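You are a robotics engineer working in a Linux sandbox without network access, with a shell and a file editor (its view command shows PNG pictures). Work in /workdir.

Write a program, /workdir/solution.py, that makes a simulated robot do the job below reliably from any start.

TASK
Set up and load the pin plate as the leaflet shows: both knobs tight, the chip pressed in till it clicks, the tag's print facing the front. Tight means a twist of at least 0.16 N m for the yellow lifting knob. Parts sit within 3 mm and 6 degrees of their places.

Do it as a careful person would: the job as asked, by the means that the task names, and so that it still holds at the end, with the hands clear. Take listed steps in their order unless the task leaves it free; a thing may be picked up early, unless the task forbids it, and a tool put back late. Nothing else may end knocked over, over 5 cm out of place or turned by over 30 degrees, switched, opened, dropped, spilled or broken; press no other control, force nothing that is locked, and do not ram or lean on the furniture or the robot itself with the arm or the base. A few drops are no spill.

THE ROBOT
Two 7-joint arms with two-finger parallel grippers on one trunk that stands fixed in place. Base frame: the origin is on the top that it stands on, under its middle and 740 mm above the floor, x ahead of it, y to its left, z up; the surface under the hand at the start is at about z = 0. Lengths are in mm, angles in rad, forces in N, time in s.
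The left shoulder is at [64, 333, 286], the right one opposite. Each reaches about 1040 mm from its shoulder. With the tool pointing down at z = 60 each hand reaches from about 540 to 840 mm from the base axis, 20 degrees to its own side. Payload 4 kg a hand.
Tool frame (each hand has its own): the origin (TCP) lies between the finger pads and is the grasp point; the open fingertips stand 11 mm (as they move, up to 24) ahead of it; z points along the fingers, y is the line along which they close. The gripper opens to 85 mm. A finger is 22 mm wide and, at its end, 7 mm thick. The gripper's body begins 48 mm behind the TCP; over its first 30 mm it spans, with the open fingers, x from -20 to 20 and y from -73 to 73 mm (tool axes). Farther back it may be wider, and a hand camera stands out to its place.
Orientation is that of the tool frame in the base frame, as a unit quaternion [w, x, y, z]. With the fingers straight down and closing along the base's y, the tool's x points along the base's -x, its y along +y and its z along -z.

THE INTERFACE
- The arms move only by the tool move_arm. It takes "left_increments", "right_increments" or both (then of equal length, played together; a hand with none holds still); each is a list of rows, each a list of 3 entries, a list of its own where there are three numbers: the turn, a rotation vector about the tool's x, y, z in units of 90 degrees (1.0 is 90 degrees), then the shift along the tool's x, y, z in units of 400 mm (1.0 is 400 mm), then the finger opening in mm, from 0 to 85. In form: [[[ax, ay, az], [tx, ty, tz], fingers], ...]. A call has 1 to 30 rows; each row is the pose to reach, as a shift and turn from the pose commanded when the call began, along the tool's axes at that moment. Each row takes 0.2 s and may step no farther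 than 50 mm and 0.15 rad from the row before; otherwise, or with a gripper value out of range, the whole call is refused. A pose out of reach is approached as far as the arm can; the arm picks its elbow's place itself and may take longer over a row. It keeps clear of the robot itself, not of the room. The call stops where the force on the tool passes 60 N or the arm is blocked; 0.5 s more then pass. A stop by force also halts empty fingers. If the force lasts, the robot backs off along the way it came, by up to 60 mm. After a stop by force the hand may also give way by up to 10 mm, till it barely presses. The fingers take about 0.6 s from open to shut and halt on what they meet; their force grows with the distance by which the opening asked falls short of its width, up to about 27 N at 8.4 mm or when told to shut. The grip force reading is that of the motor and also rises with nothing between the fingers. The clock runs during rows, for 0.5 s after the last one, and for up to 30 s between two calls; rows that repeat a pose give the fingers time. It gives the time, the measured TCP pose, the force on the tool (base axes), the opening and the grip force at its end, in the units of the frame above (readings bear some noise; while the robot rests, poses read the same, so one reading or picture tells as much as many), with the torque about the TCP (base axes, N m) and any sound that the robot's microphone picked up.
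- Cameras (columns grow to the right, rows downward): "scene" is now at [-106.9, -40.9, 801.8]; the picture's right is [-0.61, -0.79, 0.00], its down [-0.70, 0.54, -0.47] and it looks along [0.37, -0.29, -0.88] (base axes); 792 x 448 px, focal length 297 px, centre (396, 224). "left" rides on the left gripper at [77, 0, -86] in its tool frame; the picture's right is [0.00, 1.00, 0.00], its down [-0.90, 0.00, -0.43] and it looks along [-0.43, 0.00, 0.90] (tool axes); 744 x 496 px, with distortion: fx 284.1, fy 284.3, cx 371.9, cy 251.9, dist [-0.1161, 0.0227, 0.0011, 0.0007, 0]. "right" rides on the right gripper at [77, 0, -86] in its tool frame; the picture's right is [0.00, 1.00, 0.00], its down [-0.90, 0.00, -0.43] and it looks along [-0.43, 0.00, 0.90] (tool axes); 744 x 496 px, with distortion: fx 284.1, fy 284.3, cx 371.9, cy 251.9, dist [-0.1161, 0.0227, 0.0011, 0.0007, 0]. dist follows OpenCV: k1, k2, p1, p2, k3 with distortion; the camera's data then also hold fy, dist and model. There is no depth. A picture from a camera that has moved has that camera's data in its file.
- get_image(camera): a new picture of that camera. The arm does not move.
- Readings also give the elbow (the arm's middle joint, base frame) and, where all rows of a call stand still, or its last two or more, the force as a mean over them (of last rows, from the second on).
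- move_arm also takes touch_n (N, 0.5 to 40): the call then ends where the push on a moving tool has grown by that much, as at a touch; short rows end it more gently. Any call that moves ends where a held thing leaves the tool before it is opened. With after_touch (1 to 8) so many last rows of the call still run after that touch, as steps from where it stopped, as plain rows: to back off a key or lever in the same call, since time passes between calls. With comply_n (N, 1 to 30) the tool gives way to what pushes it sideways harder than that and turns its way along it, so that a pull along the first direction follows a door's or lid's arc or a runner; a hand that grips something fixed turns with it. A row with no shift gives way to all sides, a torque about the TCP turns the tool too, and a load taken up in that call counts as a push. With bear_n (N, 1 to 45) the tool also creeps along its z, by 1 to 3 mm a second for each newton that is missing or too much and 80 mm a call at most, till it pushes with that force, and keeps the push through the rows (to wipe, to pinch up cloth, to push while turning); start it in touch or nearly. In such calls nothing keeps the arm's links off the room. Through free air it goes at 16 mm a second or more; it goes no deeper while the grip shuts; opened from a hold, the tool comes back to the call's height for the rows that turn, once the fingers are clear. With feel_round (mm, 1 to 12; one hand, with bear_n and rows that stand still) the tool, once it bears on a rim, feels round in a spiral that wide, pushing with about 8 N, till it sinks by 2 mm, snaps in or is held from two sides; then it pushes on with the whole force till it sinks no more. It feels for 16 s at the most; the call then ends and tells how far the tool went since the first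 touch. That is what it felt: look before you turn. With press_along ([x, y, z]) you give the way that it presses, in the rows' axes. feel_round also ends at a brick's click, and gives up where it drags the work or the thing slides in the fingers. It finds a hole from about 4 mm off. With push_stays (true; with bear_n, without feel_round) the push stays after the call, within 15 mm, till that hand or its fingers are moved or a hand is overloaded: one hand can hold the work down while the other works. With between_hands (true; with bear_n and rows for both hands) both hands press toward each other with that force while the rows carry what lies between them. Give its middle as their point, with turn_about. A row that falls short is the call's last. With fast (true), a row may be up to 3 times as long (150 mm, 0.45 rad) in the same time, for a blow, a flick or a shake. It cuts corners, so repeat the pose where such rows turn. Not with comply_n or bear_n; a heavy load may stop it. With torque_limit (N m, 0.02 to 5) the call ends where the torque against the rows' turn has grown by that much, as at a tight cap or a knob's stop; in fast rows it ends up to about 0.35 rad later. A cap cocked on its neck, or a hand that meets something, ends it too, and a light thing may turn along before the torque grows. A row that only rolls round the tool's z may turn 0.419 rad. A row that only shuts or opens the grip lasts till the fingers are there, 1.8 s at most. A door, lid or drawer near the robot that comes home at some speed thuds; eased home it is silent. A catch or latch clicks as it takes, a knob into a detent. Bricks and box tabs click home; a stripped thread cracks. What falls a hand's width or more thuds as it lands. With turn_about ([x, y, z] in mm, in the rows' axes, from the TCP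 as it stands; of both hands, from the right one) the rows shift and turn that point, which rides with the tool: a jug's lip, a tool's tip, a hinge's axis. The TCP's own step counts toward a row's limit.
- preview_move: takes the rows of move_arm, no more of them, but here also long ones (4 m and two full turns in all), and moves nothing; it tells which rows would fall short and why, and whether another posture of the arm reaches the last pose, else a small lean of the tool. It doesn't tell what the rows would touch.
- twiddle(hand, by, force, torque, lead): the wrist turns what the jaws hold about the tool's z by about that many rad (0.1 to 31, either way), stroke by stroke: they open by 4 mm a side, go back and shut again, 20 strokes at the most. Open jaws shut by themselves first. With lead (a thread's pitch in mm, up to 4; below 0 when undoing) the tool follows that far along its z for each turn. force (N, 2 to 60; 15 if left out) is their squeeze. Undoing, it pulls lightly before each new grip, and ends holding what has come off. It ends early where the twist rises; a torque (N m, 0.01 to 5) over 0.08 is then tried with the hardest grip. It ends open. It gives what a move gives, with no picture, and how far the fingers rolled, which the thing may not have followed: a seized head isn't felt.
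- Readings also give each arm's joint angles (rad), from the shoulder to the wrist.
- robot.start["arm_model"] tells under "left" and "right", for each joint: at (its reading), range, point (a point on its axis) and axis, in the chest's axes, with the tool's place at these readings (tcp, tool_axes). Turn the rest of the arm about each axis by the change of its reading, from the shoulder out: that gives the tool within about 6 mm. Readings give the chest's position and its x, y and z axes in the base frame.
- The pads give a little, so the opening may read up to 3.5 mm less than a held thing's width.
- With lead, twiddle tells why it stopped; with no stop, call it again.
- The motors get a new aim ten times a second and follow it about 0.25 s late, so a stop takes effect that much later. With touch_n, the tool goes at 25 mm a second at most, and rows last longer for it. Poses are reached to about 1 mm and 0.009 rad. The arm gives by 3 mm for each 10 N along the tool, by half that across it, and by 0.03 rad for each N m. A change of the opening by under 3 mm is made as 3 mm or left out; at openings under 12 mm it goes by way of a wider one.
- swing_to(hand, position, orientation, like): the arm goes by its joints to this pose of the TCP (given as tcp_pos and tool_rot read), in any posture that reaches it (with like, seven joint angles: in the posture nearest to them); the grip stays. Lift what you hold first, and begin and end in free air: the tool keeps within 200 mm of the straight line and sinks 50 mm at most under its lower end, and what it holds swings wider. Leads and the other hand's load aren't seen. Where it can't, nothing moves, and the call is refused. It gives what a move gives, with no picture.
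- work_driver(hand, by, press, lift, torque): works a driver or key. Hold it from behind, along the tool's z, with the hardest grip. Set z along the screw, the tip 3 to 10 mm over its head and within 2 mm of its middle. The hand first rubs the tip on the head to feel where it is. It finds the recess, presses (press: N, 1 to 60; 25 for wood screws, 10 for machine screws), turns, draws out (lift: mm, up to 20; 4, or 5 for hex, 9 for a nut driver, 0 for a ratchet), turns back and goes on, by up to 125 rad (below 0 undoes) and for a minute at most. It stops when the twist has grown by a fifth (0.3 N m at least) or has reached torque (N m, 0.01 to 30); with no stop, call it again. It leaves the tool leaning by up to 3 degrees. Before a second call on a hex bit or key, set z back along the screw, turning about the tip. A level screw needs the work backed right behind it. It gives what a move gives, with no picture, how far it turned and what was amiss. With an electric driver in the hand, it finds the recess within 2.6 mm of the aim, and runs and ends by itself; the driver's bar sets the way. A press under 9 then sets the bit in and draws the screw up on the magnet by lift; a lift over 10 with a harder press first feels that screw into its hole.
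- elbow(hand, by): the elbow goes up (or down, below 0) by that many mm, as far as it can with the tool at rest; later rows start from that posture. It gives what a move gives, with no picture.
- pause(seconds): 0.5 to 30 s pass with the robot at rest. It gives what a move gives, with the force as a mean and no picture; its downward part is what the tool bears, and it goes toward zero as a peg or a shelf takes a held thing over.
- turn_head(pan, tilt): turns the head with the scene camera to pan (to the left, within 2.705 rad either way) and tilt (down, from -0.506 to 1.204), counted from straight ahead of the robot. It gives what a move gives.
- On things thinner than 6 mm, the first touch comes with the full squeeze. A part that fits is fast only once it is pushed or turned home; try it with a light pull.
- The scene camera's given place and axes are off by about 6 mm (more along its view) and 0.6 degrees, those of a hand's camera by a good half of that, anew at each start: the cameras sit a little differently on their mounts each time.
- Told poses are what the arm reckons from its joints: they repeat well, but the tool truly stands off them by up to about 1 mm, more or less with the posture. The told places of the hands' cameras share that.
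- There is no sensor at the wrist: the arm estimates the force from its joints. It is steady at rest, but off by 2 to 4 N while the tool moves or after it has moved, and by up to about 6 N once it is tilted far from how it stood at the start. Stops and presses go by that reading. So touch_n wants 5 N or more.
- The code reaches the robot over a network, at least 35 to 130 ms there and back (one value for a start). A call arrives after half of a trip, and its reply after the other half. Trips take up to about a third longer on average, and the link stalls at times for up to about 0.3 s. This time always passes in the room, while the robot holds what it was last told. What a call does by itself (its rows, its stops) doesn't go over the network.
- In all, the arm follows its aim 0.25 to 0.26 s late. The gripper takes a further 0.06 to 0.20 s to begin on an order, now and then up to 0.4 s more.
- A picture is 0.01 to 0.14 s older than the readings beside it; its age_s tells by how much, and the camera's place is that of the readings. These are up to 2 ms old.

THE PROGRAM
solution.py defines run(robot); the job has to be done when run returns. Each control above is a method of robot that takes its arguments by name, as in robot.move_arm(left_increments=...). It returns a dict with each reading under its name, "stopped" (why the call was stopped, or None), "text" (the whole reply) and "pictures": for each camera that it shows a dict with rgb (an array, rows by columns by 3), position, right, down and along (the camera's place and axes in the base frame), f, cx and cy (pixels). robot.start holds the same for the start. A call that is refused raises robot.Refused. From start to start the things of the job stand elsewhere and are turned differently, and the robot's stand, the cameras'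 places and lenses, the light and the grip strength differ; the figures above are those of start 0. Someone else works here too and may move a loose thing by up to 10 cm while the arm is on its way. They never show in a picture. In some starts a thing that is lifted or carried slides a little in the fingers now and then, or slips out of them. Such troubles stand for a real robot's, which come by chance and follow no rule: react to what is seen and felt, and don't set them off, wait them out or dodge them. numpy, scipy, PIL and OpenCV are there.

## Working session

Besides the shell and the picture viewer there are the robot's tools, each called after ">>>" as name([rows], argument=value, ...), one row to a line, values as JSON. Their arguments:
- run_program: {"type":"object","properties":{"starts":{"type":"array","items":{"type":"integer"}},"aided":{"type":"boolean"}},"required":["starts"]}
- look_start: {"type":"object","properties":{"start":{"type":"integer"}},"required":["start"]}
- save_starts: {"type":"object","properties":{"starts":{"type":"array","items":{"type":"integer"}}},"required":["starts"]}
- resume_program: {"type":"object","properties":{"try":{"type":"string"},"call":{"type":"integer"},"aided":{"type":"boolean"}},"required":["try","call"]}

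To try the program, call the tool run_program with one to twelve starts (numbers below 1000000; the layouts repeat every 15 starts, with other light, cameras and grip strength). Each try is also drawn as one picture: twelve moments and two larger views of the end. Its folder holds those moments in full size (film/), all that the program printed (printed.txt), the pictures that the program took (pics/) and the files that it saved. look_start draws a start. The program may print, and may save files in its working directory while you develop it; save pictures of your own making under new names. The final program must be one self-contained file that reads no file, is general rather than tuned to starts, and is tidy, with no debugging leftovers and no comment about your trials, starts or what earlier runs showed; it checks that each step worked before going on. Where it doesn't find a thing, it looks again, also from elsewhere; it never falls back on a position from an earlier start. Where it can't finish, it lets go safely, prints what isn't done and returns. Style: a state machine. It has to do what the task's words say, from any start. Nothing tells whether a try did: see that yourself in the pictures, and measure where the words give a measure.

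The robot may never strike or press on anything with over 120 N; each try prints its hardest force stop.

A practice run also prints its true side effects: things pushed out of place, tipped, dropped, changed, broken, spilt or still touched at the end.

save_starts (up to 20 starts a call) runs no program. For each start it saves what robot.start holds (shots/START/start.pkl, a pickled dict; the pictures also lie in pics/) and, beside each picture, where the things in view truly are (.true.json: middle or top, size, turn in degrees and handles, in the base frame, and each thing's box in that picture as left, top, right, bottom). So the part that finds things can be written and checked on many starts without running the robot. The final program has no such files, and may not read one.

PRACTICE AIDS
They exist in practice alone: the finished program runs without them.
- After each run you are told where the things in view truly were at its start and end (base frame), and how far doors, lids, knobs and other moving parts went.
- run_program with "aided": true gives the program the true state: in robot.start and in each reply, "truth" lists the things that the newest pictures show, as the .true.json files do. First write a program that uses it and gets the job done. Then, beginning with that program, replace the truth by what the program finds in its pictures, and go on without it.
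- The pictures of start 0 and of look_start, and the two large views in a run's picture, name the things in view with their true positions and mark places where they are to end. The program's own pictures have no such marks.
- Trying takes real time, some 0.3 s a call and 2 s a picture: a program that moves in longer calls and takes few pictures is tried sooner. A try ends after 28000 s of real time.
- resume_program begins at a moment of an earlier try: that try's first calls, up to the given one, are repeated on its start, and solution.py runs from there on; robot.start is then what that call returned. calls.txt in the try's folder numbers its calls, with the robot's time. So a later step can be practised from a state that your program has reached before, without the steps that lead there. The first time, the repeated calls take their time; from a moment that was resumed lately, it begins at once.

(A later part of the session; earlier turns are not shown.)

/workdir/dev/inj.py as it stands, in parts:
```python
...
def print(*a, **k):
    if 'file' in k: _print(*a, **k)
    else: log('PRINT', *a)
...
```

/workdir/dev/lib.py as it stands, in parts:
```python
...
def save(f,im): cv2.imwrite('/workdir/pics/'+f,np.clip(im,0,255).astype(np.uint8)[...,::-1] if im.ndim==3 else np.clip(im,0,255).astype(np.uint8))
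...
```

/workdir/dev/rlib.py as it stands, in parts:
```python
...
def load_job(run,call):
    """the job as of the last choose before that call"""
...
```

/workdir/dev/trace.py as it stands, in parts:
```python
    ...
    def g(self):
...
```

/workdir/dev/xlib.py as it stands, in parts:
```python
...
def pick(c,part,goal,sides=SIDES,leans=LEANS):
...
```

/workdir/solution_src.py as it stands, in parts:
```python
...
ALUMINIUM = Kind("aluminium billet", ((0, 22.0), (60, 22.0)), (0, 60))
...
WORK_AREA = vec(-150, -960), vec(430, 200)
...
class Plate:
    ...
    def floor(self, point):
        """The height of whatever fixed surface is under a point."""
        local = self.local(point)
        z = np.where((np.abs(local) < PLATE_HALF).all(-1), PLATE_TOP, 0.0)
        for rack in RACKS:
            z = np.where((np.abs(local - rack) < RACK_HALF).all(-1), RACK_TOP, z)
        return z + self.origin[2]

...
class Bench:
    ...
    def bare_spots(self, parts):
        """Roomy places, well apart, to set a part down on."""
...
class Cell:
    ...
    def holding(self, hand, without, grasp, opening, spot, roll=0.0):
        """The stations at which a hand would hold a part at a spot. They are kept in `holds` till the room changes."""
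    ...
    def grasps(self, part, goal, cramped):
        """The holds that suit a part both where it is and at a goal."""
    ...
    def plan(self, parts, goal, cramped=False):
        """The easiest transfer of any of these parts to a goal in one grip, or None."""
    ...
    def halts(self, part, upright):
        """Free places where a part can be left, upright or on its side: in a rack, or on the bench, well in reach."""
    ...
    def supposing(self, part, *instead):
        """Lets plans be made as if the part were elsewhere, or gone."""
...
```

```bash
cd /workdir; cat dev/trace.py; cat dev/inj.py; cat dev/rlib.py; cat dev/t51.py; cat dev/t48.py
```

```text
# ======== development tracing (not part of the final program)
import pickle, time, types
np.set_printoptions(precision=2, suppress=True, linewidth=250)
LOG = open('log.txt', 'a')
COUNT = [0]
def log(*a):
    print(*a, file=LOG, flush=True)
_print = print
def print(*a, **k):
    _print(*a, **k)
    if 'file' not in k: log('PRINT', *a)
def lean_of(ax): return np.degrees(np.arcsin(ax[2,0])),np.degrees(np.arctan2(ax[0,1],-ax[1,1]))
def show(t):
    return '%s %s%s->%s%s %s c%.1f open%.0f pick(l%.0f h%.0f) place(l%.0f h%.0f) foot%s'%(t.part.kind.name,t.part.middle.round(1),'' if t.part.upright else 'L' if abs(t.part.axis[2])<.5 else 'U',t.goal.place.middle.round(1),'' if t.goal.step else ' RELAY'+('' if t.goal.place.upright else ' lying'),t.pick.hand.side,t.cost,t.opening,*lean_of(t.pick.axes),*lean_of(t.place.axes),t.grasp.part.foot)
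TRUTH = [None]
def truth_near(p, d=45):
    t = TRUTH[0] or []; t = t['things'] if isinstance(t, dict) else t
    return [(o['name'], o['centre'], o['tilt'], o['yaw']) for o in t if norm(np.array(o['centre']) - p) < d and 'plate' not in o['name'] and 'rack' not in o['name']]
_call = Hand.call
def call(self, control, **a):
    r = _call(self, control, **a); COUNT[0] += 1
    if 'truth' in r: TRUTH[0] = r['truth']
    opts = {k: v for k, v in a.items() if k in ('touch_n', 'bear_n', 'feel_round', 'torque_limit')}
    rows = a.get(self.side + '_increments')
    extra = [l for l in r['text'].split('\n') if l and not l.startswith(('stopped', 'left_', 'right_', 'chest', 'head', 'clock', 'truth', 'left joints', 'right joints'))]
    if control == 'get_image':
        p = r['pictures'][self.side]
        log('    %d t%.0f picture %d' % (COUNT[0], self.readings['clock'], len(PICS)), self.side, 'truth', truth_near(self.pos - 20 * UP, 90) if len(truth_near(self.pos - 20 * UP, 90)) < 3 else '...')
        PICS.append(1)
        pickle.dump((self.side, p, types.SimpleNamespace(pos=self.pos, axes=self.axes, opening=self.opening, side=self.side), r.get('truth')), open('p%03d.pkl' % (len(PICS) - 1), 'wb'))
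    else:
        log('    %d t%.0f' % (COUNT[0], r['clock']), control[:5], self.side[0], len(rows) if rows else '', opts or '', 'pos', self.pos, 'F', self.force, 'T', np.array(self._read('ft_torque')), 'op', self.opening, 'gf', self._read('gripper_force'), 'q', self.joints if control == 'swing_to' or opts else '', r['stopped'] or '', ' | '.join(extra)[:300])
    return r
PICS = []
Hand.call = call
def traced(name):
    f = getattr(Job, name)
    def g(self):
        t0 = time.process_time()
        log(name.upper() + (' ' + show(self.move) if name == 'fetch' else ''))
        try:
            return f(self)
        finally:
            if name == 'survey':
                log('  plate', self.cell.plate, self.cell.mounts, self.cell.bench and self.cell.bench.leaflet)
                log('  parts', [(p.kind.name[:3], p.middle.round().astype(int).tolist(), round(p.axis[2])) for p in self.cell.parts])
                log('  done', [int(g.done) for g in self.goals], 'cpu %.1f' % (time.process_time() - t0))
            if name == 'choose':
                c = self.cell
                pickle.dump(dict(plate=(c.plate.origin, c.plate.yaw), mounts=c.mounts, bench=c.bench.__dict__, parts=[(p.kind.name, p.foot, p.frame) for p in c.parts],
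                    goals=[(g.place.kind.name, g.place.foot, g.done, c.parts.index(g.part) if g.part else None) for g in self.goals]), open('state%04d.pkl' % COUNT[0], 'wb'))
    g.__name__ = name
    setattr(Job, name, g)
for _n in 'survey choose fetch lift carry seat thread release drag press tighten recover leave'.split():
    if hasattr(Job, _n): traced(_n)
_bias = Cell.bias
def bias(self, hand, point):
    b = _bias(self, hand, point); log('  bias', b, 'at', point); return b
Cell.bias = bias
_sp = Job._sight_part
def sight_part(self, views, reach):
    was = self.move.part.middle
    try:
        return _sp(self, views, reach)
    finally:
        p = self.move.part
        log('  sighted', p.middle, 'moved', p.middle - was, 'score %.2f' % fit_resting(p, views[-1:], self.cell.plate, 1)[1], truth_near(was, 20))
Job._sight_part = sight_part
_sg = Job._sighting
def sighting(self, goal, views):
    r = _sg(self, goal, views)
    if len(views) == 1 or r[1] > 0.2: log('  sighting', goal.place.kind.name, goal.place.middle, 'score %.2f' % r[1], r[0].middle - goal.place.middle, truth_near(goal.place.middle, 20) if len(views) == 1 else '')
    return r
Job._sighting = sighting
_can = Hand.can_roll
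def can_roll(self, angle):
    COUNT[0] += 1
    r = _can(self, angle); log('    %d preview' % COUNT[0], angle, r); return r
Hand.can_roll = can_roll
BYNAME = {k.name: k for k in KINDS}
def restore(robot, run_name, call, state=None):
    st = pickle.load(open('/workdir/shots/0/start.pkl', 'rb'))
    r = robot.pause(seconds=0.5); COUNT[0] = call + 1
    st.update(r)
    try: robot.start = st
    except Exception: robot.start.update(st)
    J = Job(robot); c = J.cell
    s = pickle.load(open('/workdir/runs/%s/state%04d.pkl' % (run_name, state or call), 'rb'))
    c.plate = Plate(*s['plate']); c.mounts = s['mounts']; c.bench = Bench.__new__(Bench); c.bench.__dict__.update(s['bench'])
    c.parts = [Part(BYNAME[k], f, m) for k, f, m in s['parts']]
    G = leaflet_goals(c.plate)
    for k, f, done, i in s['goals']:
        g = min(G, key=lambda g: norm(g.place.foot - f)); g.done = done; g.part = None if i is None else c.parts[i]; J.goals.append(g)
    return J
def steps(J, state, until):
    while state and not until(state):
        try: state = state()
        except Setback as e:
            print(state.__name__, e); J.setbacks += 1; state = J.recover if J.setbacks < 3 else None
    return state


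# ======== development only: drops parts on purpose to practise the recovery
MOST_SETBACKS, MOST_MOVES = 40, 120
RATES = {PIN: 0.22, TAG: 0.5, CHIP: 0.4, KNOB: 0.35, BRASS: 0.25, ALUMINIUM: 0.25}
TIMES, MODES, FIRST, COUNT_FIRST = 1, ['lift', 'swing', 'swing', 'descent'], None, 0
INJ = dict(rng=None, mode=None, tried=[], n=0)
def print(*a, **k):
    if 'file' in k: _print(*a, **k)
    else: log('PRINT', *a)
def let_slip(hand, vel=np.zeros(3)):
    w = hand.opening; pos, axes = hand.aim
    poses = [(pos + vel * k, axes) for k in range(1, 6)]
    rows = hand.rows(poses)
    for r in rows[2:]: r[2] = min(w + 5, 85)
    hand.call('move_arm', **{hand.side + '_increments': rows}); hand.aim = poses[-1]
    hand.grip(0); INJ['mode'] = None; INJ['n'] += 1
    log('DROP', INJ['n'], INJ['what'], 'at', hand.pos)
    if norm(vel): hand.move(pos)
_lift = Job.lift
def lift(self):
    t, rng = self.move, INJ['rng']; hand = t.pick.hand
    INJ['mode'] = None
    if t.goal.step and INJ['tried'].count(id(t.goal)) < TIMES:
        INJ['tried'].append(id(t.goal))
        if rng.uniform() < RATES[t.part.kind]:
            INJ['mode'] = rng.choice(MODES); INJ['what'] = (t.part.kind.name, str(INJ['mode']))
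    if INJ['mode'] == 'lift':
        log('LIFT'); pos = hand.aim[0]
        hand.move(pos + 16 * UP, step=6); hand.move(pos + rng.uniform(16, t.pick.rise) * UP); let_slip(hand)
        hand.move(pos + t.pick.rise * UP); self._check_grip()
    return _lift(self)
Job.lift = lift
_swing = Hand.swing
def swing(self, q, splits=4):
    if INJ['mode'] == 'swing' and self.asked == 0:
        INJ['mode'] = None; a = self.joints; u = INJ['rng'].uniform(0.1, 0.85)
        _swing(self, a + u * (q - a))
        way = self.arm.forward(a + (u + 0.05) * (q - a))[0][7] - self.pos
        let_slip(self, unit(way * (1, 1, 0)) * INJ['rng'].uniform(5, 16))
    _swing(self, q, splits)
Hand.swing = swing
_touch = Hand.touch
def touch(self, pos, axes=None, force=8.0):
    if INJ['mode'] == 'descent' and self.asked == 0:
        self.move(self.aim[0] + INJ['rng'].uniform(0, 0.6) * (pos - self.aim[0])); let_slip(self)
    return _touch(self, pos, axes, force)
Hand.touch = touch
SEEN_TRUTH = {}
_picture = Cell.picture
def picture(self, hand):
    v = _picture(self, hand)
    t = TRUTH[0] or []; t = t['things'] if isinstance(t, dict) else t
    for o in t: SEEN_TRUTH[(o['name'], *o['centre'])] = o
    return v
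Cell.picture = picture
_survey = Job.survey
def survey(self):
    SEEN_TRUTH.clear()
    try: return _survey(self)
    finally:
        for o in SEEN_TRUTH.values():
            if o['centre'][1] > 190: continue
            near = min(self.cell.parts, key=lambda p: norm(p.middle - o['centre']), default=None)
            d = norm(near.middle - o['centre']) if near else 99
            if d > 4 or o['tilt'] > 3:
                log('  TRUE', o['name'], o['centre'], 'tilt', o['tilt'], 'yaw', o['yaw'], 'MISSED' if d > 4 else 'found', '%.1f' % d, near and near.axis)
Job.survey = survey
def run(robot):
    INJ['rng'] = np.random.default_rng(int(np.asarray(robot.start['pictures']['scene']['rgb'], np.int64).sum()))
    J = Job(robot)
    if FIRST:
        _goals = leaflet_goals
        def goals(plate):
            G = _goals(plate); F = [g for g in G if g.place.kind in FIRST]
            for i in INJ['rng'].permutation(len(F))[:COUNT_FIRST]: F[i].step = 0.5
            return G
        globals()['leaflet_goals'] = goals
        _choose = Job.choose
        def choose(self):
            return _choose(self) if self.checked_step == 0.5 else self.leave
        Job.choose = choose
    J.run()
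    _print('drops', INJ['n'], 'setbacks', J.setbacks, 'done', ''.join(str(int(g.done)) for g in J.goals))
exec(open('/workdir/dev/lib.py').read())
import re
BYNAME={k.name:k for k in KINDS}
NAMES={'nest pin':PIN,'green order tag':TAG,'blue data chip':CHIP,'yellow lifting knob':KNOB,'brass billet':BRASS,'aluminium billet':ALUMINIUM}
def surveys(run):
    """per survey: picture numbers, last call number"""
    out=[];on=False
    for l in open('/workdir/runs/%s/log.txt'%run):
        if l.startswith('SURVEY'): out.append([[],0]);on=True
        elif l[0]!=' ' : on=False
        elif on:
            m=re.match(r'\s+(\d+) t\d+ picture (\d+)',l)
            if m: out[-1][0].append(int(m[2]));out[-1][1]=int(m[1])
    return out
def load_job(run,call):
    """the job as of the last choose before that call"""
    st=pickle.load(open('/workdir/shots/0/start.pkl','rb'))
    J=Job(types.SimpleNamespace(start=st));c=J.cell
    fs=sorted(glob.glob('/workdir/runs/%s/state*.pkl'%run));prev=[f for f in fs if int(f[-8:-4])<call]
    s=pickle.load(open(prev[-1] if prev else fs[0],'rb'))
    c.plate=Plate(*s['plate']);c.mounts=s['mounts'];c.bench=Bench.__new__(Bench);c.bench.__dict__.update(s['bench'])
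    if prev:
        c.parts=[Part(BYNAME[k],f,m) for k,f,m in s['parts']];G=leaflet_goals(c.plate)
        for k,f,done,i in s['goals']:
            g=min(G,key=lambda g:norm(g.place.foot-f));g.done=done;g.part=None if i is None else c.parts[i];J.goals.append(g)
    def setq(h,q):
        p,a=h.arm.forward(q);c.readings[h.side+'_joint angles']=q;c.readings[h.side+'_tcp_pos']=p[7]
    for h in c.hands.values(): setq(h,c.parking[h.side]);h.swing=(lambda q,h=h:setq(h,q));h.grip=lambda o:0
    return J
def joints_at(run):
    Q={};out={}
    for l in open('/workdir/runs/%s/log.txt'%run):
        m=re.match(r'\s+\d+ t\d+ \w+ ([lr]) .* q \[([^\]]*)\]',l)
        if m: Q[{'l':'left','r':'right'}[m[1]]]=[float(x) for x in m[2].split()]
        m=re.match(r'\s+(\d+) t\d+ picture (\d+)',l)
        if m: out[int(m[2])]=dict(Q)
    return out
def load_views(run,ids,c):
    V=[];T={};JQ=joints_at(run)
    for i in ids:
        s,p,h,t=pickle.load(open('/workdir/runs/%s/p%03d.pkl'%(run,i),'rb'))
        V.append(c.anchor(mkview(p,h,s,c.mounts[s],JQ[i])))
        t=t or [];t=t['things'] if isinstance(t,dict) else t
        for o in t:
            if o['name'] in NAMES: T[(o['name'],*o['centre'])]=o
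    return V,list(T.values())
def crop(v,p,r,size):
    u=v.project(p);d=norm(p-v.origin);s=r*v.focal[0]/d
    M=np.float32([[2*s/size,0,u[0]-s],[0,2*s/size,u[1]-s]])
    return cv2.warpAffine(v.rgb,M,(size,size),flags=cv2.INTER_CUBIC|cv2.WARP_INVERSE_MAP)
exec(open('/workdir/dev/rlib.py').read())
import sys
run=sys.argv[1];p=vec(*map(float,sys.argv[2].split(',')));k=int(sys.argv[3])
ids,call=surveys(run)[k]
J=load_job(run,call);c=J.cell
V,T=load_views(run,ids,c)
print(ids,[o for o in T if norm(vec(*o['centre'])-p)<10])
ims=[]
for v in V:
    u=v.project(p)
    if 0<u[0]<744 and 0<u[1]<496:
        im=crop(v,p,50,300).clip(0,255).astype(np.uint8).copy();cv2.putText(im,'%.0f %s'%(norm(v.origin-p),v.sample(p[None,None])[1][0,0]),(3,15),0,.5,(255,0,0));ims.append(im)
while len(ims)%5: ims.append(np.zeros((300,300,3),np.uint8))
cv2.imwrite('/workdir/pics/'+sys.argv[4],np.vstack([np.hstack(ims[i:i+5]) for i in range(0,len(ims),5)])[...,::-1])
exec(open('/workdir/dev/rlib.py').read())
run=sys.argv[1];ims=[]
for i in sys.argv[2:]:
    s,p,h,t=pickle.load(open('/workdir/runs/%s/p%03d.pkl'%(run,int(i)),'rb'));ims.append(np.asarray(p['rgb'],np.float32))
save('a.png',tile(ims,2))
```

```bash
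cd /workdir; grep -n -E "^(DROP|PRINT|  TRUE|DRAG|FETCH)" runs/034_start51/log.txt | grep -v -e leaflet -e "soft jaw" | cut -c1-220 | sed -n 1,60p
```

```text
31:FETCH pin [ 286.1 -149.    24.8]->[ 131.3 -338.9   28.8] right c5.2 open24 pick(l56 h135) place(l56 h180) foot[-24.  -0.  37.]
68:FETCH pin [ 286.1 -113.    24.8]->[ 165.3 -319.2   28.8] left c2.0 open24 pick(l34 h180) place(l34 h-165) foot[-19.  -0.  37.]
105:FETCH pin [ 250.1 -149.    24.8]->[ 165.3 -358.6   28.8] left c3.1 open24 pick(l34 h150) place(l34 h-165) foot[-19.  -0.  37.]
134:FETCH pin [ 250.1 -113.    24.8]->[ 139.6 -418.    28.8] left c1.8 open24 pick(l34 h180) place(l34 h-150) foot[-19.  -0.  37.]
169:FETCH pin [ 213.8 -632.9   24.8]->[ 139.5 -467.7   28.8] right c2.7 open24 pick(l-22 h-60) place(l-22 h-60) foot[14. -0. 39.]
200:FETCH pin [ 213.7 -668.9   24.8]->[ 182.6 -442.9   28.8] right c2.4 open24 pick(l-22 h-0) place(l-22 h-30) foot[14. -0. 39.]
234:FETCH pin [ 214.1 -148.9   24.8]->[ 231.6 -314.1   28.8] left c1.5 open24 pick(l0 h135) place(l0 h135) foot[ 0. -0. 39.]
264:FETCH pin [ 214.1 -112.9   24.8]->[ 231.6 -363.8   28.8] left c1.4 open24 pick(l11 h180) place(l11 h-135) foot[-7. -0. 40.]
292:FETCH pin [ 249.8 -633.    24.8]->[ 223.2 -443.    28.8] right c2.1 open24 pick(l-11 h-45) place(l-11 h-30) foot[ 7. -0. 40.]
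328:FETCH pin [ 285.8 -633.    24.8]->[ 274.7 -339.    28.8] right c1.9 open24 pick(l-11 h-90) place(l-11 h15) foot[ 7. -0. 40.]
363:FETCH pin [ 285.7 -669.    24.8]->[ 257.3 -423.3   28.8] right c1.8 open24 pick(l-11 h-15) place(l-11 h-0) foot[ 7. -0. 40.]
397:FETCH pin [ 249.7 -669.    24.8]->[ 257.2 -462.6   28.8] right c1.5 open24 pick(l-11 h-45) place(l-11 h-60) foot[ 7. -0. 40.]
471:FETCH knob [  93.7 -119.3   14.8]->[ 200.  -260.9   34.8] left c0.7 open41 pick(l0 h-45) place(l0 h-0) foot[ 0. -0. 27.]
597:FETCH tag [ 169.7 -650.9   26.8]->[ 131.8 -512.9   30.8] right c1.6 open15 pick(l-22 h-90) place(l-22 h-90) foot[14. -0. 40.]
633:FETCH chip [ 170.  -125.4   25.8]->[ 266.  -263.    22.3] left c1.2 open36 pick(l0 h135) place(l0 h135) foot[-2. -0. 35.]
671:FETCH knob [  34.  -532.1   14.8]->[ 278.  -196.    14.8] RELAY right c2.4 open41 pick(l-22 h-90) place(l-22 h30) foot[ 8. -0. 28.]
701:FETCH knob [ 277.  -197.7   14.8]->[ 199.8 -520.9   34.8] right c3.3 open41 pick(l0 h60) place(l0 h-30) foot[ 0. -0. 27.]
880:FETCH brass billet [ 317.5 -292.9   29.8]->[ 154.  -338.9   49.8] left c2.9 open44 pick(l-22 h30) place(l-22 h15) foot[20. -0. 55.]
908:FETCH aluminium billet [ 107.4 -724.8   29.8]->[ 153.9 -442.9   49.8] right c2.8 open56 pick(l-22 h-120) place(l-22 h-60) foot[22. -0. 53.]
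938:FETCH aluminium billet [  48.7 -205.5   29.8]->[ 246.  -339.    49.8] left c2.5 open56 pick(l22 h-150) place(l22 h-120) foot[-22.  -0.  53.]
956:DROP 1 ('aluminium billet', 'lift') at [  48.2 -205.   152. ]
958:PRINT lift: the jaws do not hold the aluminium billet as they should
1014:  TRUE aluminium billet [29.0, -251.0, 22.0] tilt 90 yaw 157.0 found 0.8 [-0.4  -0.92  0.  ]
1016:FETCH aluminium billet [  29.2 -251.7   21.8]L->[ 278.  -198.    21.8] RELAY lying right c5.4 open56 pick(l-34 h67) place(l-34 h0) foot[12. -0. 12.]
1046:FETCH aluminium billet [ 281.  -199.2   21.8]L->[ 278.  -198.    21.8] RELAY lying left c2.7 open56 pick(l0 h180) place(l0 h180) foot[-49.  -0.  20.]
1076:FETCH aluminium billet [ 277.8 -199.6   21.8]L->[ 278.  -198.    21.8] RELAY lying left c1.9 open56 pick(l0 h-180) place(l0 h180) foot[-49.  -0.  20.]
1103:FETCH aluminium billet [ 277.8 -199.5   21.8]L->[ 278.  -198.    21.8] RELAY lying left c1.9 open56 pick(l0 h-180) place(l0 h180) foot[-49.  -0.  20.]
1130:FETCH aluminium billet [ 278.  -199.8   21.8]L->[ 278.  -198.    21.8] RELAY lying left c1.9 open56 pick(l0 h-180) place(l0 h180) foot[-49.  -0.  20.]
1157:FETCH aluminium billet [ 278.  -199.5   21.8]L->[ 278.  -198.    21.8] RELAY lying left c1.9 open56 pick(l0 h-180) place(l0 h180) foot[-49.  -0.  20.]
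1184:FETCH aluminium billet [ 278.5 -199.2   21.8]L->[ 278.  -198.    21.8] RELAY lying left c1.8 open56 pick(l0 h-180) place(l0 h180) foot[-49.  -0.  20.]
1211:FETCH aluminium billet [ 278.5 -198.9   21.8]L->[ 278.  -198.    21.8] RELAY lying left c1.8 open56 pick(l0 h-179) place(l0 h180) foot[-49.  -0.  20.]
1238:FETCH aluminium billet [ 277.7 -198.9   21.8]L->[ 278.  -198.    21.8] RELAY lying left c1.8 open56 pick(l0 h-180) place(l0 h180) foot[-49.  -0.  20.]
1265:FETCH aluminium billet [ 278.4 -198.8   21.8]L->[ 278.  -198.    21.8] RELAY lying left c1.8 open56 pick(l0 h-179) place(l0 h180) foot[-49.  -0.  20.]
1292:FETCH aluminium billet [ 278.1 -199.2   21.8]L->[ 278.  -198.    21.8] RELAY lying left c1.9 open56 pick(l0 h-179) place(l0 h180) foot[-49.  -0.  20.]
1319:FETCH aluminium billet [ 278.  -199.    21.8]L->[ 278.  -198.    21.8] RELAY lying left c1.8 open56 pick(l0 h-179) place(l0 h180) foot[-49.  -0.  20.]
1346:FETCH aluminium billet [ 278.1 -199.2   21.8]L->[ 278.  -198.    21.8] RELAY lying left c1.9 open56 pick(l0 h-179) place(l0 h180) foot[-49.  -0.  20.]
1373:FETCH aluminium billet [ 278.7 -199.4   21.8]L->[ 278.  -198.    21.8] RELAY lying left c1.9 open56 pick(l0 h-180) place(l0 h180) foot[-49.  -0.  20.]
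1400:FETCH aluminium billet [ 277.7 -199.1   21.8]L->[ 278.  -198.    21.8] RELAY lying left c1.8 open56 pick(l0 h-180) place(l0 h180) foot[-49.  -0.  20.]
1427:FETCH aluminium billet [ 278.4 -198.8   21.8]L->[ 278.  -198.    21.8] RELAY lying left c1.8 open56 pick(l0 h-179) place(l0 h180) foot[-49.  -0.  20.]
1454:FETCH aluminium billet [ 278.  -199.3   21.8]L->[ 278.  -198.    21.8] RELAY lying left c1.9 open56 pick(l0 h-179) place(l0 h180) foot[-49.  -0.  20.]
1481:FETCH aluminium billet [ 278.4 -199.2   21.8]L->[ 278.  -198.    21.8] RELAY lying left c1.9 open56 pick(l0 h-179) place(l0 h180) foot[-49.  -0.  20.]
1508:FETCH aluminium billet [ 278.8 -199.    21.8]L->[ 278.  -198.    21.8] RELAY lying left c1.9 open56 pick(l0 h-179) place(l0 h180) foot[-49.  -0.  20.]
1535:FETCH aluminium billet [ 278.4 -199.5   21.8]L->[ 278.  -198.    21.8] RELAY lying left c1.9 open56 pick(l0 h-179) place(l0 h180) foot[-49.  -0.  20.]
1562:FETCH aluminium billet [ 277.8 -199.    21.8]L->[ 278.  -198.    21.8] RELAY lying left c1.8 open56 pick(l0 h-179) place(l0 h180) foot[-49.  -0.  20.]
1589:FETCH aluminium billet [ 278.3 -198.9   21.8]L->[ 278.  -198.    21.8] RELAY lying left c1.8 open56 pick(l0 h-179) place(l0 h180) foot[-49.  -0.  20.]
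1616:FETCH aluminium billet [ 277.5 -199.2   21.8]L->[ 278.  -198.    21.8] RELAY lying left c1.8 open56 pick(l0 h-180) place(l0 h180) foot[-49.  -0.  20.]
1643:FETCH aluminium billet [ 278.3 -199.    21.8]L->[ 278.  -198.    21.8] RELAY lying left c1.8 open56 pick(l0 h-179) place(l0 h180) foot[-49.  -0.  20.]
1670:FETCH aluminium billet [ 277.9 -199.3   21.8]L->[ 278.  -198.    21.8] RELAY lying left c1.8 open56 pick(l0 h-180) place(l0 h180) foot[-49.  -0.  20.]
1697:FETCH aluminium billet [ 277.7 -199.4   21.8]L->[ 278.  -198.    21.8] RELAY lying left c1.9 open56 pick(l0 h-180) place(l0 h180) foot[-49.  -0.  20.]
1724:FETCH aluminium billet [ 277.7 -199.4   21.8]L->[ 278.  -198.    21.8] RELAY lying left c1.9 open56 pick(l0 h-180) place(l0 h180) foot[-49.  -0.  20.]
1751:FETCH aluminium billet [ 277.9 -198.9   21.8]L->[ 278.  -198.    21.8] RELAY lying left c1.8 open56 pick(l0 h-179) place(l0 h180) foot[-49.  -0.  20.]
1778:FETCH aluminium billet [ 278.5 -199.4   21.8]L->[ 278.  -198.    21.8] RELAY lying left c1.9 open56 pick(l0 h-179) place(l0 h180) foot[-49.  -0.  20.]
1805:FETCH aluminium billet [ 277.9 -199.1   21.8]L->[ 278.  -198.    21.8] RELAY lying left c1.8 open56 pick(l0 h-179) place(l0 h180) foot[-49.  -0.  20.]
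1832:FETCH aluminium billet [ 278.4 -199.4   21.8]L->[ 278.  -198.    21.8] RELAY lying left c1.9 open56 pick(l0 h-179) place(l0 h180) foot[-49.  -0.  20.]
1859:FETCH aluminium billet [ 277.5 -199.4   21.8]L->[ 278.  -198.    21.8] RELAY lying left c1.8 open56 pick(l0 h-180) place(l0 h180) foot[-49.  -0.  20.]
1886:FETCH aluminium billet [ 278.6 -199.3   21.8]L->[ 278.  -198.    21.8] RELAY lying left c1.9 open56 pick(l0 h-179) place(l0 h180) foot[-49.  -0.  20.]
1913:FETCH aluminium billet [ 278.4 -199.    21.8]L->[ 278.  -198.    21.8] RELAY lying left c1.8 open56 pick(l0 h-180) place(l0 h180) foot[-49.  -0.  20.]
1940:FETCH aluminium billet [ 277.9 -199.4   21.8]L->[ 278.  -198.    21.8] RELAY lying left c1.8 open56 pick(l0 h-180) place(l0 h180) foot[-49.  -0.  20.]
1967:FETCH aluminium billet [ 277.9 -199.1   21.8]L->[ 278.  -198.    21.8] RELAY lying left c1.8 open56 pick(l0 h-179) place(l0 h180) foot[-49.  -0.  20.]
1994:FETCH aluminium billet [ 278.8 -199.4   21.8]L->[ 278.  -198.    21.8] RELAY lying left c1.9 open56 pick(l0 h-179) place(l0 h180) foot[-49.  -0.  20.]
```

```bash
cd /workdir; cat dev/lib.py | head -30; ls runs/034_start51/state* | sed -n 20,32p; cat > dev/t70.py <<'EOF'
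exec(open('/workdir/dev/rlib.py').read())
J=load_job('034_start51',int(sys.argv[1]));c=J.cell
part=[p for p in c.parts if p.kind is ALUMINIUM and p.lying][0]
print(part.middle,part.frame)
goal=[g for g in J.goals if not g.done and g.place.kind is ALUMINIUM][0]
print('direct',c.plan([part],goal))
def leads_on(halt, goals):
    with c.supposing(part, halt.place):
        return [bool(c.plan([halt.place], onward)) for onward in goals]
stands=[h for h in c.halts(part,True)]
for h in stands: print('stand',h.place.middle,leads_on(h,[goal]),bool(c.plan([part],h)),bool(c.plan([part],h,True)))
for h in list(c.halts(part,False))[:8]: print('side',h.place.middle,h.place.axis,leads_on(h,[goal,*stands[:4]]),bool(c.plan([part],h)))
EOF
OPENBLAS_NUM_THREADS=1 python3 dev/t70.py 900
```

```text
import glob,pickle,sys,time,types
exec(compile(''.join(open(f).read() for f in sorted(glob.glob('/workdir/src/*.py'))),'/workdir/solution_src.py','exec'))
open('/workdir/solution_src.py','w').write(''.join(open(f).read() for f in sorted(glob.glob('/workdir/src/*.py'))))
np.set_printoptions(precision=2,suppress=True,linewidth=200)
def shots(n):
    return pickle.load(open(glob.glob('/workdir/runs/00[78]_start%d/shots.pkl'%(n+15))[0],'rb'))
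def save(f,im): cv2.imwrite('/workdir/pics/'+f,np.clip(im,0,255).astype(np.uint8)[...,::-1] if im.ndim==3 else np.clip(im,0,255).astype(np.uint8))
def tile(ims,cols):
    h=max(i.shape[0] for i in ims);w=max(i.shape[1] for i in ims)
    W=np.zeros((h*((len(ims)+cols-1)//cols),w*cols,3),np.float32)
    for k,i in enumerate(ims):
        if i.ndim==2: i=np.dstack([i]*3)
        W[k//cols*h:k//cols*h+i.shape[0],k%cols*w:k%cols*w+i.shape[1]]=i
    return W
_ST=pickle.load(open('/workdir/shots/0/start.pkl','rb'));ARMS={s:Arm(_ST,s) for s in SIDES}
def mkview(p,h,side,mount,Q={}):
    hb=hand_balls(h.opening);B=[np.c_[carry(hb,h.pos,h.axes),hb[:,3]]]
    for s,a in ARMS.items():
        B.append([(*a.shoulder[:2],z,50) for z in range(110,320,30)])
        if s in Q: B.append(np.c_[a.balls(np.array(Q[s]))])
    return View(p,side,mount,np.concatenate(B))
runs/034_start51/state0535.pkl
runs/034_start51/state0635.pkl
runs/034_start51/state0657.pkl
runs/034_start51/state0675.pkl
runs/034_start51/state0695.pkl
runs/034_start51/state0742.pkl
runs/034_start51/state0763.pkl
runs/034_start51/state0784.pkl
runs/034_start51/state0802.pkl
runs/034_start51/state0820.pkl
runs/034_start51/state0838.pkl
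runs/034_start51/state0856.pkl
runs/034_start51/state0874.pkl
[ 277.72 -198.9    21.83] [[ 0. -0. -1.]
 [ 0.  1. -0.]
 [ 1.  0.  0.]]
direct None
stand [ 278.   -198.     29.83] [True] False True
stand [ 354.   -300.     29.83] [True] False True
stand [276.   -56.    29.83] [True] False True
stand [ 354.   -372.     29.83] [True] False True
stand [ 348.   -200.     29.83] [True] False True
stand [ 354.   -444.     29.83] [True] False True
side [ 278.   -198.     21.83] [-1.  0.  0.] [True, True, True, True, True] True
side [ 278.   -198.     21.83] [-0. -1.  0.] [False, True, True, True, True] True
side [ 278.   -198.     21.83] [ 1. -0.  0.] [True, True, True, True, True] True
side [ 278.   -198.     21.83] [0. 1. 0.] [True, True, True, True, True] True
side [ 354.   -300.     21.83] [-1.  0.  0.] [False, False, False, False, False] True
side [ 354.   -300.     21.83] [-0. -1.  0.] [True, True, True, True, True] True
side [ 354.   -300.     21.83] [ 1. -0.  0.] [True, True, True, True, True] True
side [ 354.   -300.     21.83] [0. 1. 0.] [True, True, True, True, True] True
```

```bash
cd /workdir; cat >> dev/t70.py <<'EOF'
h=list(c.halts(part,False))[0]
print(h.place.frame,h.place.foot,part.foot)
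with c.supposing(part,h.place):
    t=c.plan([h.place],goal);print(t.cost,t.grasp,t.opening,t.pick.hand.side,t.pick.pos,t.pick.axes)
for g in c.grasps(part,goal,False): print(g.part.foot,g.part.axis,g.width, [len(c.holding(hh,part,g,g.width+6,part)) for hh in c.hands.values()])
print()
with c.supposing(part,h.place):
  for g in c.grasps(h.place,goal,False): print(g.part.foot,g.part.axis,g.width, [len(c.holding(hh,h.place,g,g.width+6,h.place)) for hh in c.hands.values()])
EOF
sed -i 's/^for h in stands/#&/; s/^for h in list/#&/' dev/t70.py; OPENBLAS_NUM_THREADS=1 python3 dev/t70.py 900
```

```text
[ 277.72 -198.9    21.83] [[ 0. -0. -1.]
 [ 0.  1. -0.]
 [ 1.  0.  0.]]
direct None
[[ 0.  0. -1.]
 [ 0.  1.  0.]
 [ 1.  0.  0.]] [ 308.   -198.     21.83] [ 307.72 -198.76   21.83]
6.32087167992932 Grasp(part=Part(kind=Kind(name='aluminium billet', profile=((0, 22.0), (60, 22.0)), body=(0, 60)), foot=array([-40.,  -0.,  43.]), frame=array([[ 0.56,  0.  ,  0.83],
       [ 0.  , -1.  ,  0.  ],
       [ 0.83,  0.  , -0.56]])), width=np.float64(44.0), shy=np.float64(5.0)) 50.0 left [ 250.85 -198.     35.36] [[-0.83  0.    0.56]
 [ 0.    1.    0.  ]
 [-0.56  0.   -0.83]]
[40. -0. 38.] [-0.83  0.   -0.56] 44.0 [0, 0]
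[40. -0. 43.] [-0.83  0.   -0.56] 44.0 [0, 0]
[35. -0. 45.] [-0.71  0.   -0.71] 44.0 [0, 0]
[35. -0. 50.] [-0.71  0.   -0.71] 44.0 [0, 0]
[35. -0. 55.] [-0.71  0.   -0.71] 44.0 [0, 0]
[28. -0. 50.] [-0.56  0.   -0.83] 44.0 [0, 0]
[28. -0. 55.] [-0.56  0.   -0.83] 44.0 [0, 0]
[28. -0. 60.] [-0.56  0.   -0.83] 44.0 [0, 0]
[-28.  -0.  50.] [ 0.56  0.   -0.83] 44.0 [0, 0]
[-28.  -0.  55.] [ 0.56  0.   -0.83] 44.0 [0, 0]
[-28.  -0.  60.] [ 0.56  0.   -0.83] 44.0 [0, 0]
[-35.  -0.  45.] [ 0.71  0.   -0.71] 44.0 [0, 0]
[-35.  -0.  50.] [ 0.71  0.   -0.71] 44.0 [0, 0]
[-35.  -0.  55.] [ 0.71  0.   -0.71] 44.0 [0, 0]
[-40.  -0.  38.] [ 0.83  0.   -0.56] 44.0 [0, 0]
[-40.  -0.  43.] [ 0.83  0.   -0.56] 44.0 [0, 0]

[40. -0. 38.] [-0.83  0.   -0.56] 44.0 [0, 0]
[40. -0. 43.] [-0.83  0.   -0.56] 44.0 [0, 10]
[35. -0. 45.] [-0.71  0.   -0.71] 44.0 [0, 0]
[35. -0. 50.] [-0.71  0.   -0.71] 44.0 [0, 0]
[35. -0. 55.] [-0.71  0.   -0.71] 44.0 [0, 8]
[28. -0. 50.] [-0.56  0.   -0.83] 44.0 [0, 0]
[28. -0. 55.] [-0.56  0.   -0.83] 44.0 [0, 0]
[28. -0. 60.] [-0.56  0.   -0.83] 44.0 [0, 0]
[-28.  -0.  50.] [ 0.56  0.   -0.83] 44.0 [0, 0]
[-28.  -0.  55.] [ 0.56  0.   -0.83] 44.0 [0, 0]
[-28.  -0.  60.] [ 0.56  0.   -0.83] 44.0 [0, 0]
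[-35.  -0.  45.] [ 0.71  0.   -0.71] 44.0 [0, 0]
[-35.  -0.  50.] [ 0.71  0.   -0.71] 44.0 [0, 0]
[-35.  -0.  55.] [ 0.71  0.   -0.71] 44.0 [0, 8]
[-40.  -0.  38.] [ 0.83  0.   -0.56] 44.0 [0, 0]
[-40.  -0.  43.] [ 0.83  0.   -0.56] 44.0 [0, 10]
```

```bash
cd /workdir; cat > dev/t71.py <<'EOF'
exec(open('/workdir/dev/rlib.py').read())
J=load_job('034_start51',900);c=J.cell
print(c.plate)
r=c.bench.room
for s in c.bench.bare_spots([p for p in c.parts if not p.lying]):
    i,j=((s[:2]-WORK_AREA[0])/2).astype(int);print(s,r[i,j])
im=np.dstack([r*4]*3); im[c.plate.floor(c.bench.points)>5]+=(90,0,0)
save('a.png',cv2.resize(im,None,fx=2,fy=2))
EOF
OPENBLAS_NUM_THREADS=1 python3 dev/t71.py
```

```text
Plate(origin=array([ 199.94, -390.93,   -0.17]), yaw=np.float64(-0.0007461163589045488))
[   6.   -712.     -0.17] 156.69458
[180.    60.    -0.17] 142.0
[276.    60.    -0.17] 141.48218
[  64.   -752.     -0.17] 117.12557
[  44.   -652.     -0.17] 111.1814
[ -44.   -762.     -0.17] 108.0
[118.    96.    -0.17] 104.33178
[ -48.   -666.     -0.17] 104.0
[316.     2.    -0.17] 101.15039
[146.    -2.    -0.17] 100.0
[ 132.   -774.     -0.17] 95.90698
[ 320.   -774.     -0.17] 94.0
[  62.   -128.     -0.17] 92.3938
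[326.   110.    -0.17] 92.0
[228.   112.    -0.17] 90.0
[ 202.   -786.     -0.17] 84.0
[228.     8.    -0.17] 82.0
[ 54.   128.    -0.17] 72.799995
[ 348.   -200.     -0.17] 70.0
[ 98.   -64.    -0.17] 69.137985
[  14.   -802.     -0.17] 68.0
[  48.   -582.     -0.17] 67.51318
[354.   -58.    -0.17] 64.0
[ 354.   -444.     -0.17] 62.0
[ 354.   -372.     -0.17] 62.0
[ 354.   -300.     -0.17] 62.0
[ 354.   -712.     -0.17] 60.737988
[ -94.   -812.     -0.17] 58.0
[  42.   -510.     -0.17] 58.0
[  42.   -438.     -0.17] 58.0
[ 360.   -626.     -0.17] 58.0
[ 110.   -180.     -0.17] 57.981388
[ 102.   -692.     -0.17] 56.75659
[ 360.   -130.     -0.17] 56.0
[ -98.   -716.     -0.17] 54.0
[166.   148.    -0.17] 54.0
[-100.   -618.     -0.17] 52.0
[366.    52.    -0.17] 52.0
[-88.   -70.    -0.17] 51.99379
[ 264.   -820.     -0.17] 49.575195
[ 118.   -592.     -0.17] 47.98759
[  22.   -186.     -0.17] 47.575195
[  0.   -94.    -0.17] 46.39379
[  82.   -824.     -0.17] 46.0
[-12.   158.    -0.17] 44.0
[ 370.   -824.     -0.17] 44.0
[84.   34.   -0.17] 43.150394
[ -22.   -600.     -0.17] 42.0
[376.   160.    -0.17] 42.0
[ 278.   -198.     -0.17] 40.750393
[276.   -56.    -0.17] 40.362793
[278.   162.    -0.17] 40.0
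[ 258.   -740.     -0.17] 39.544193
```

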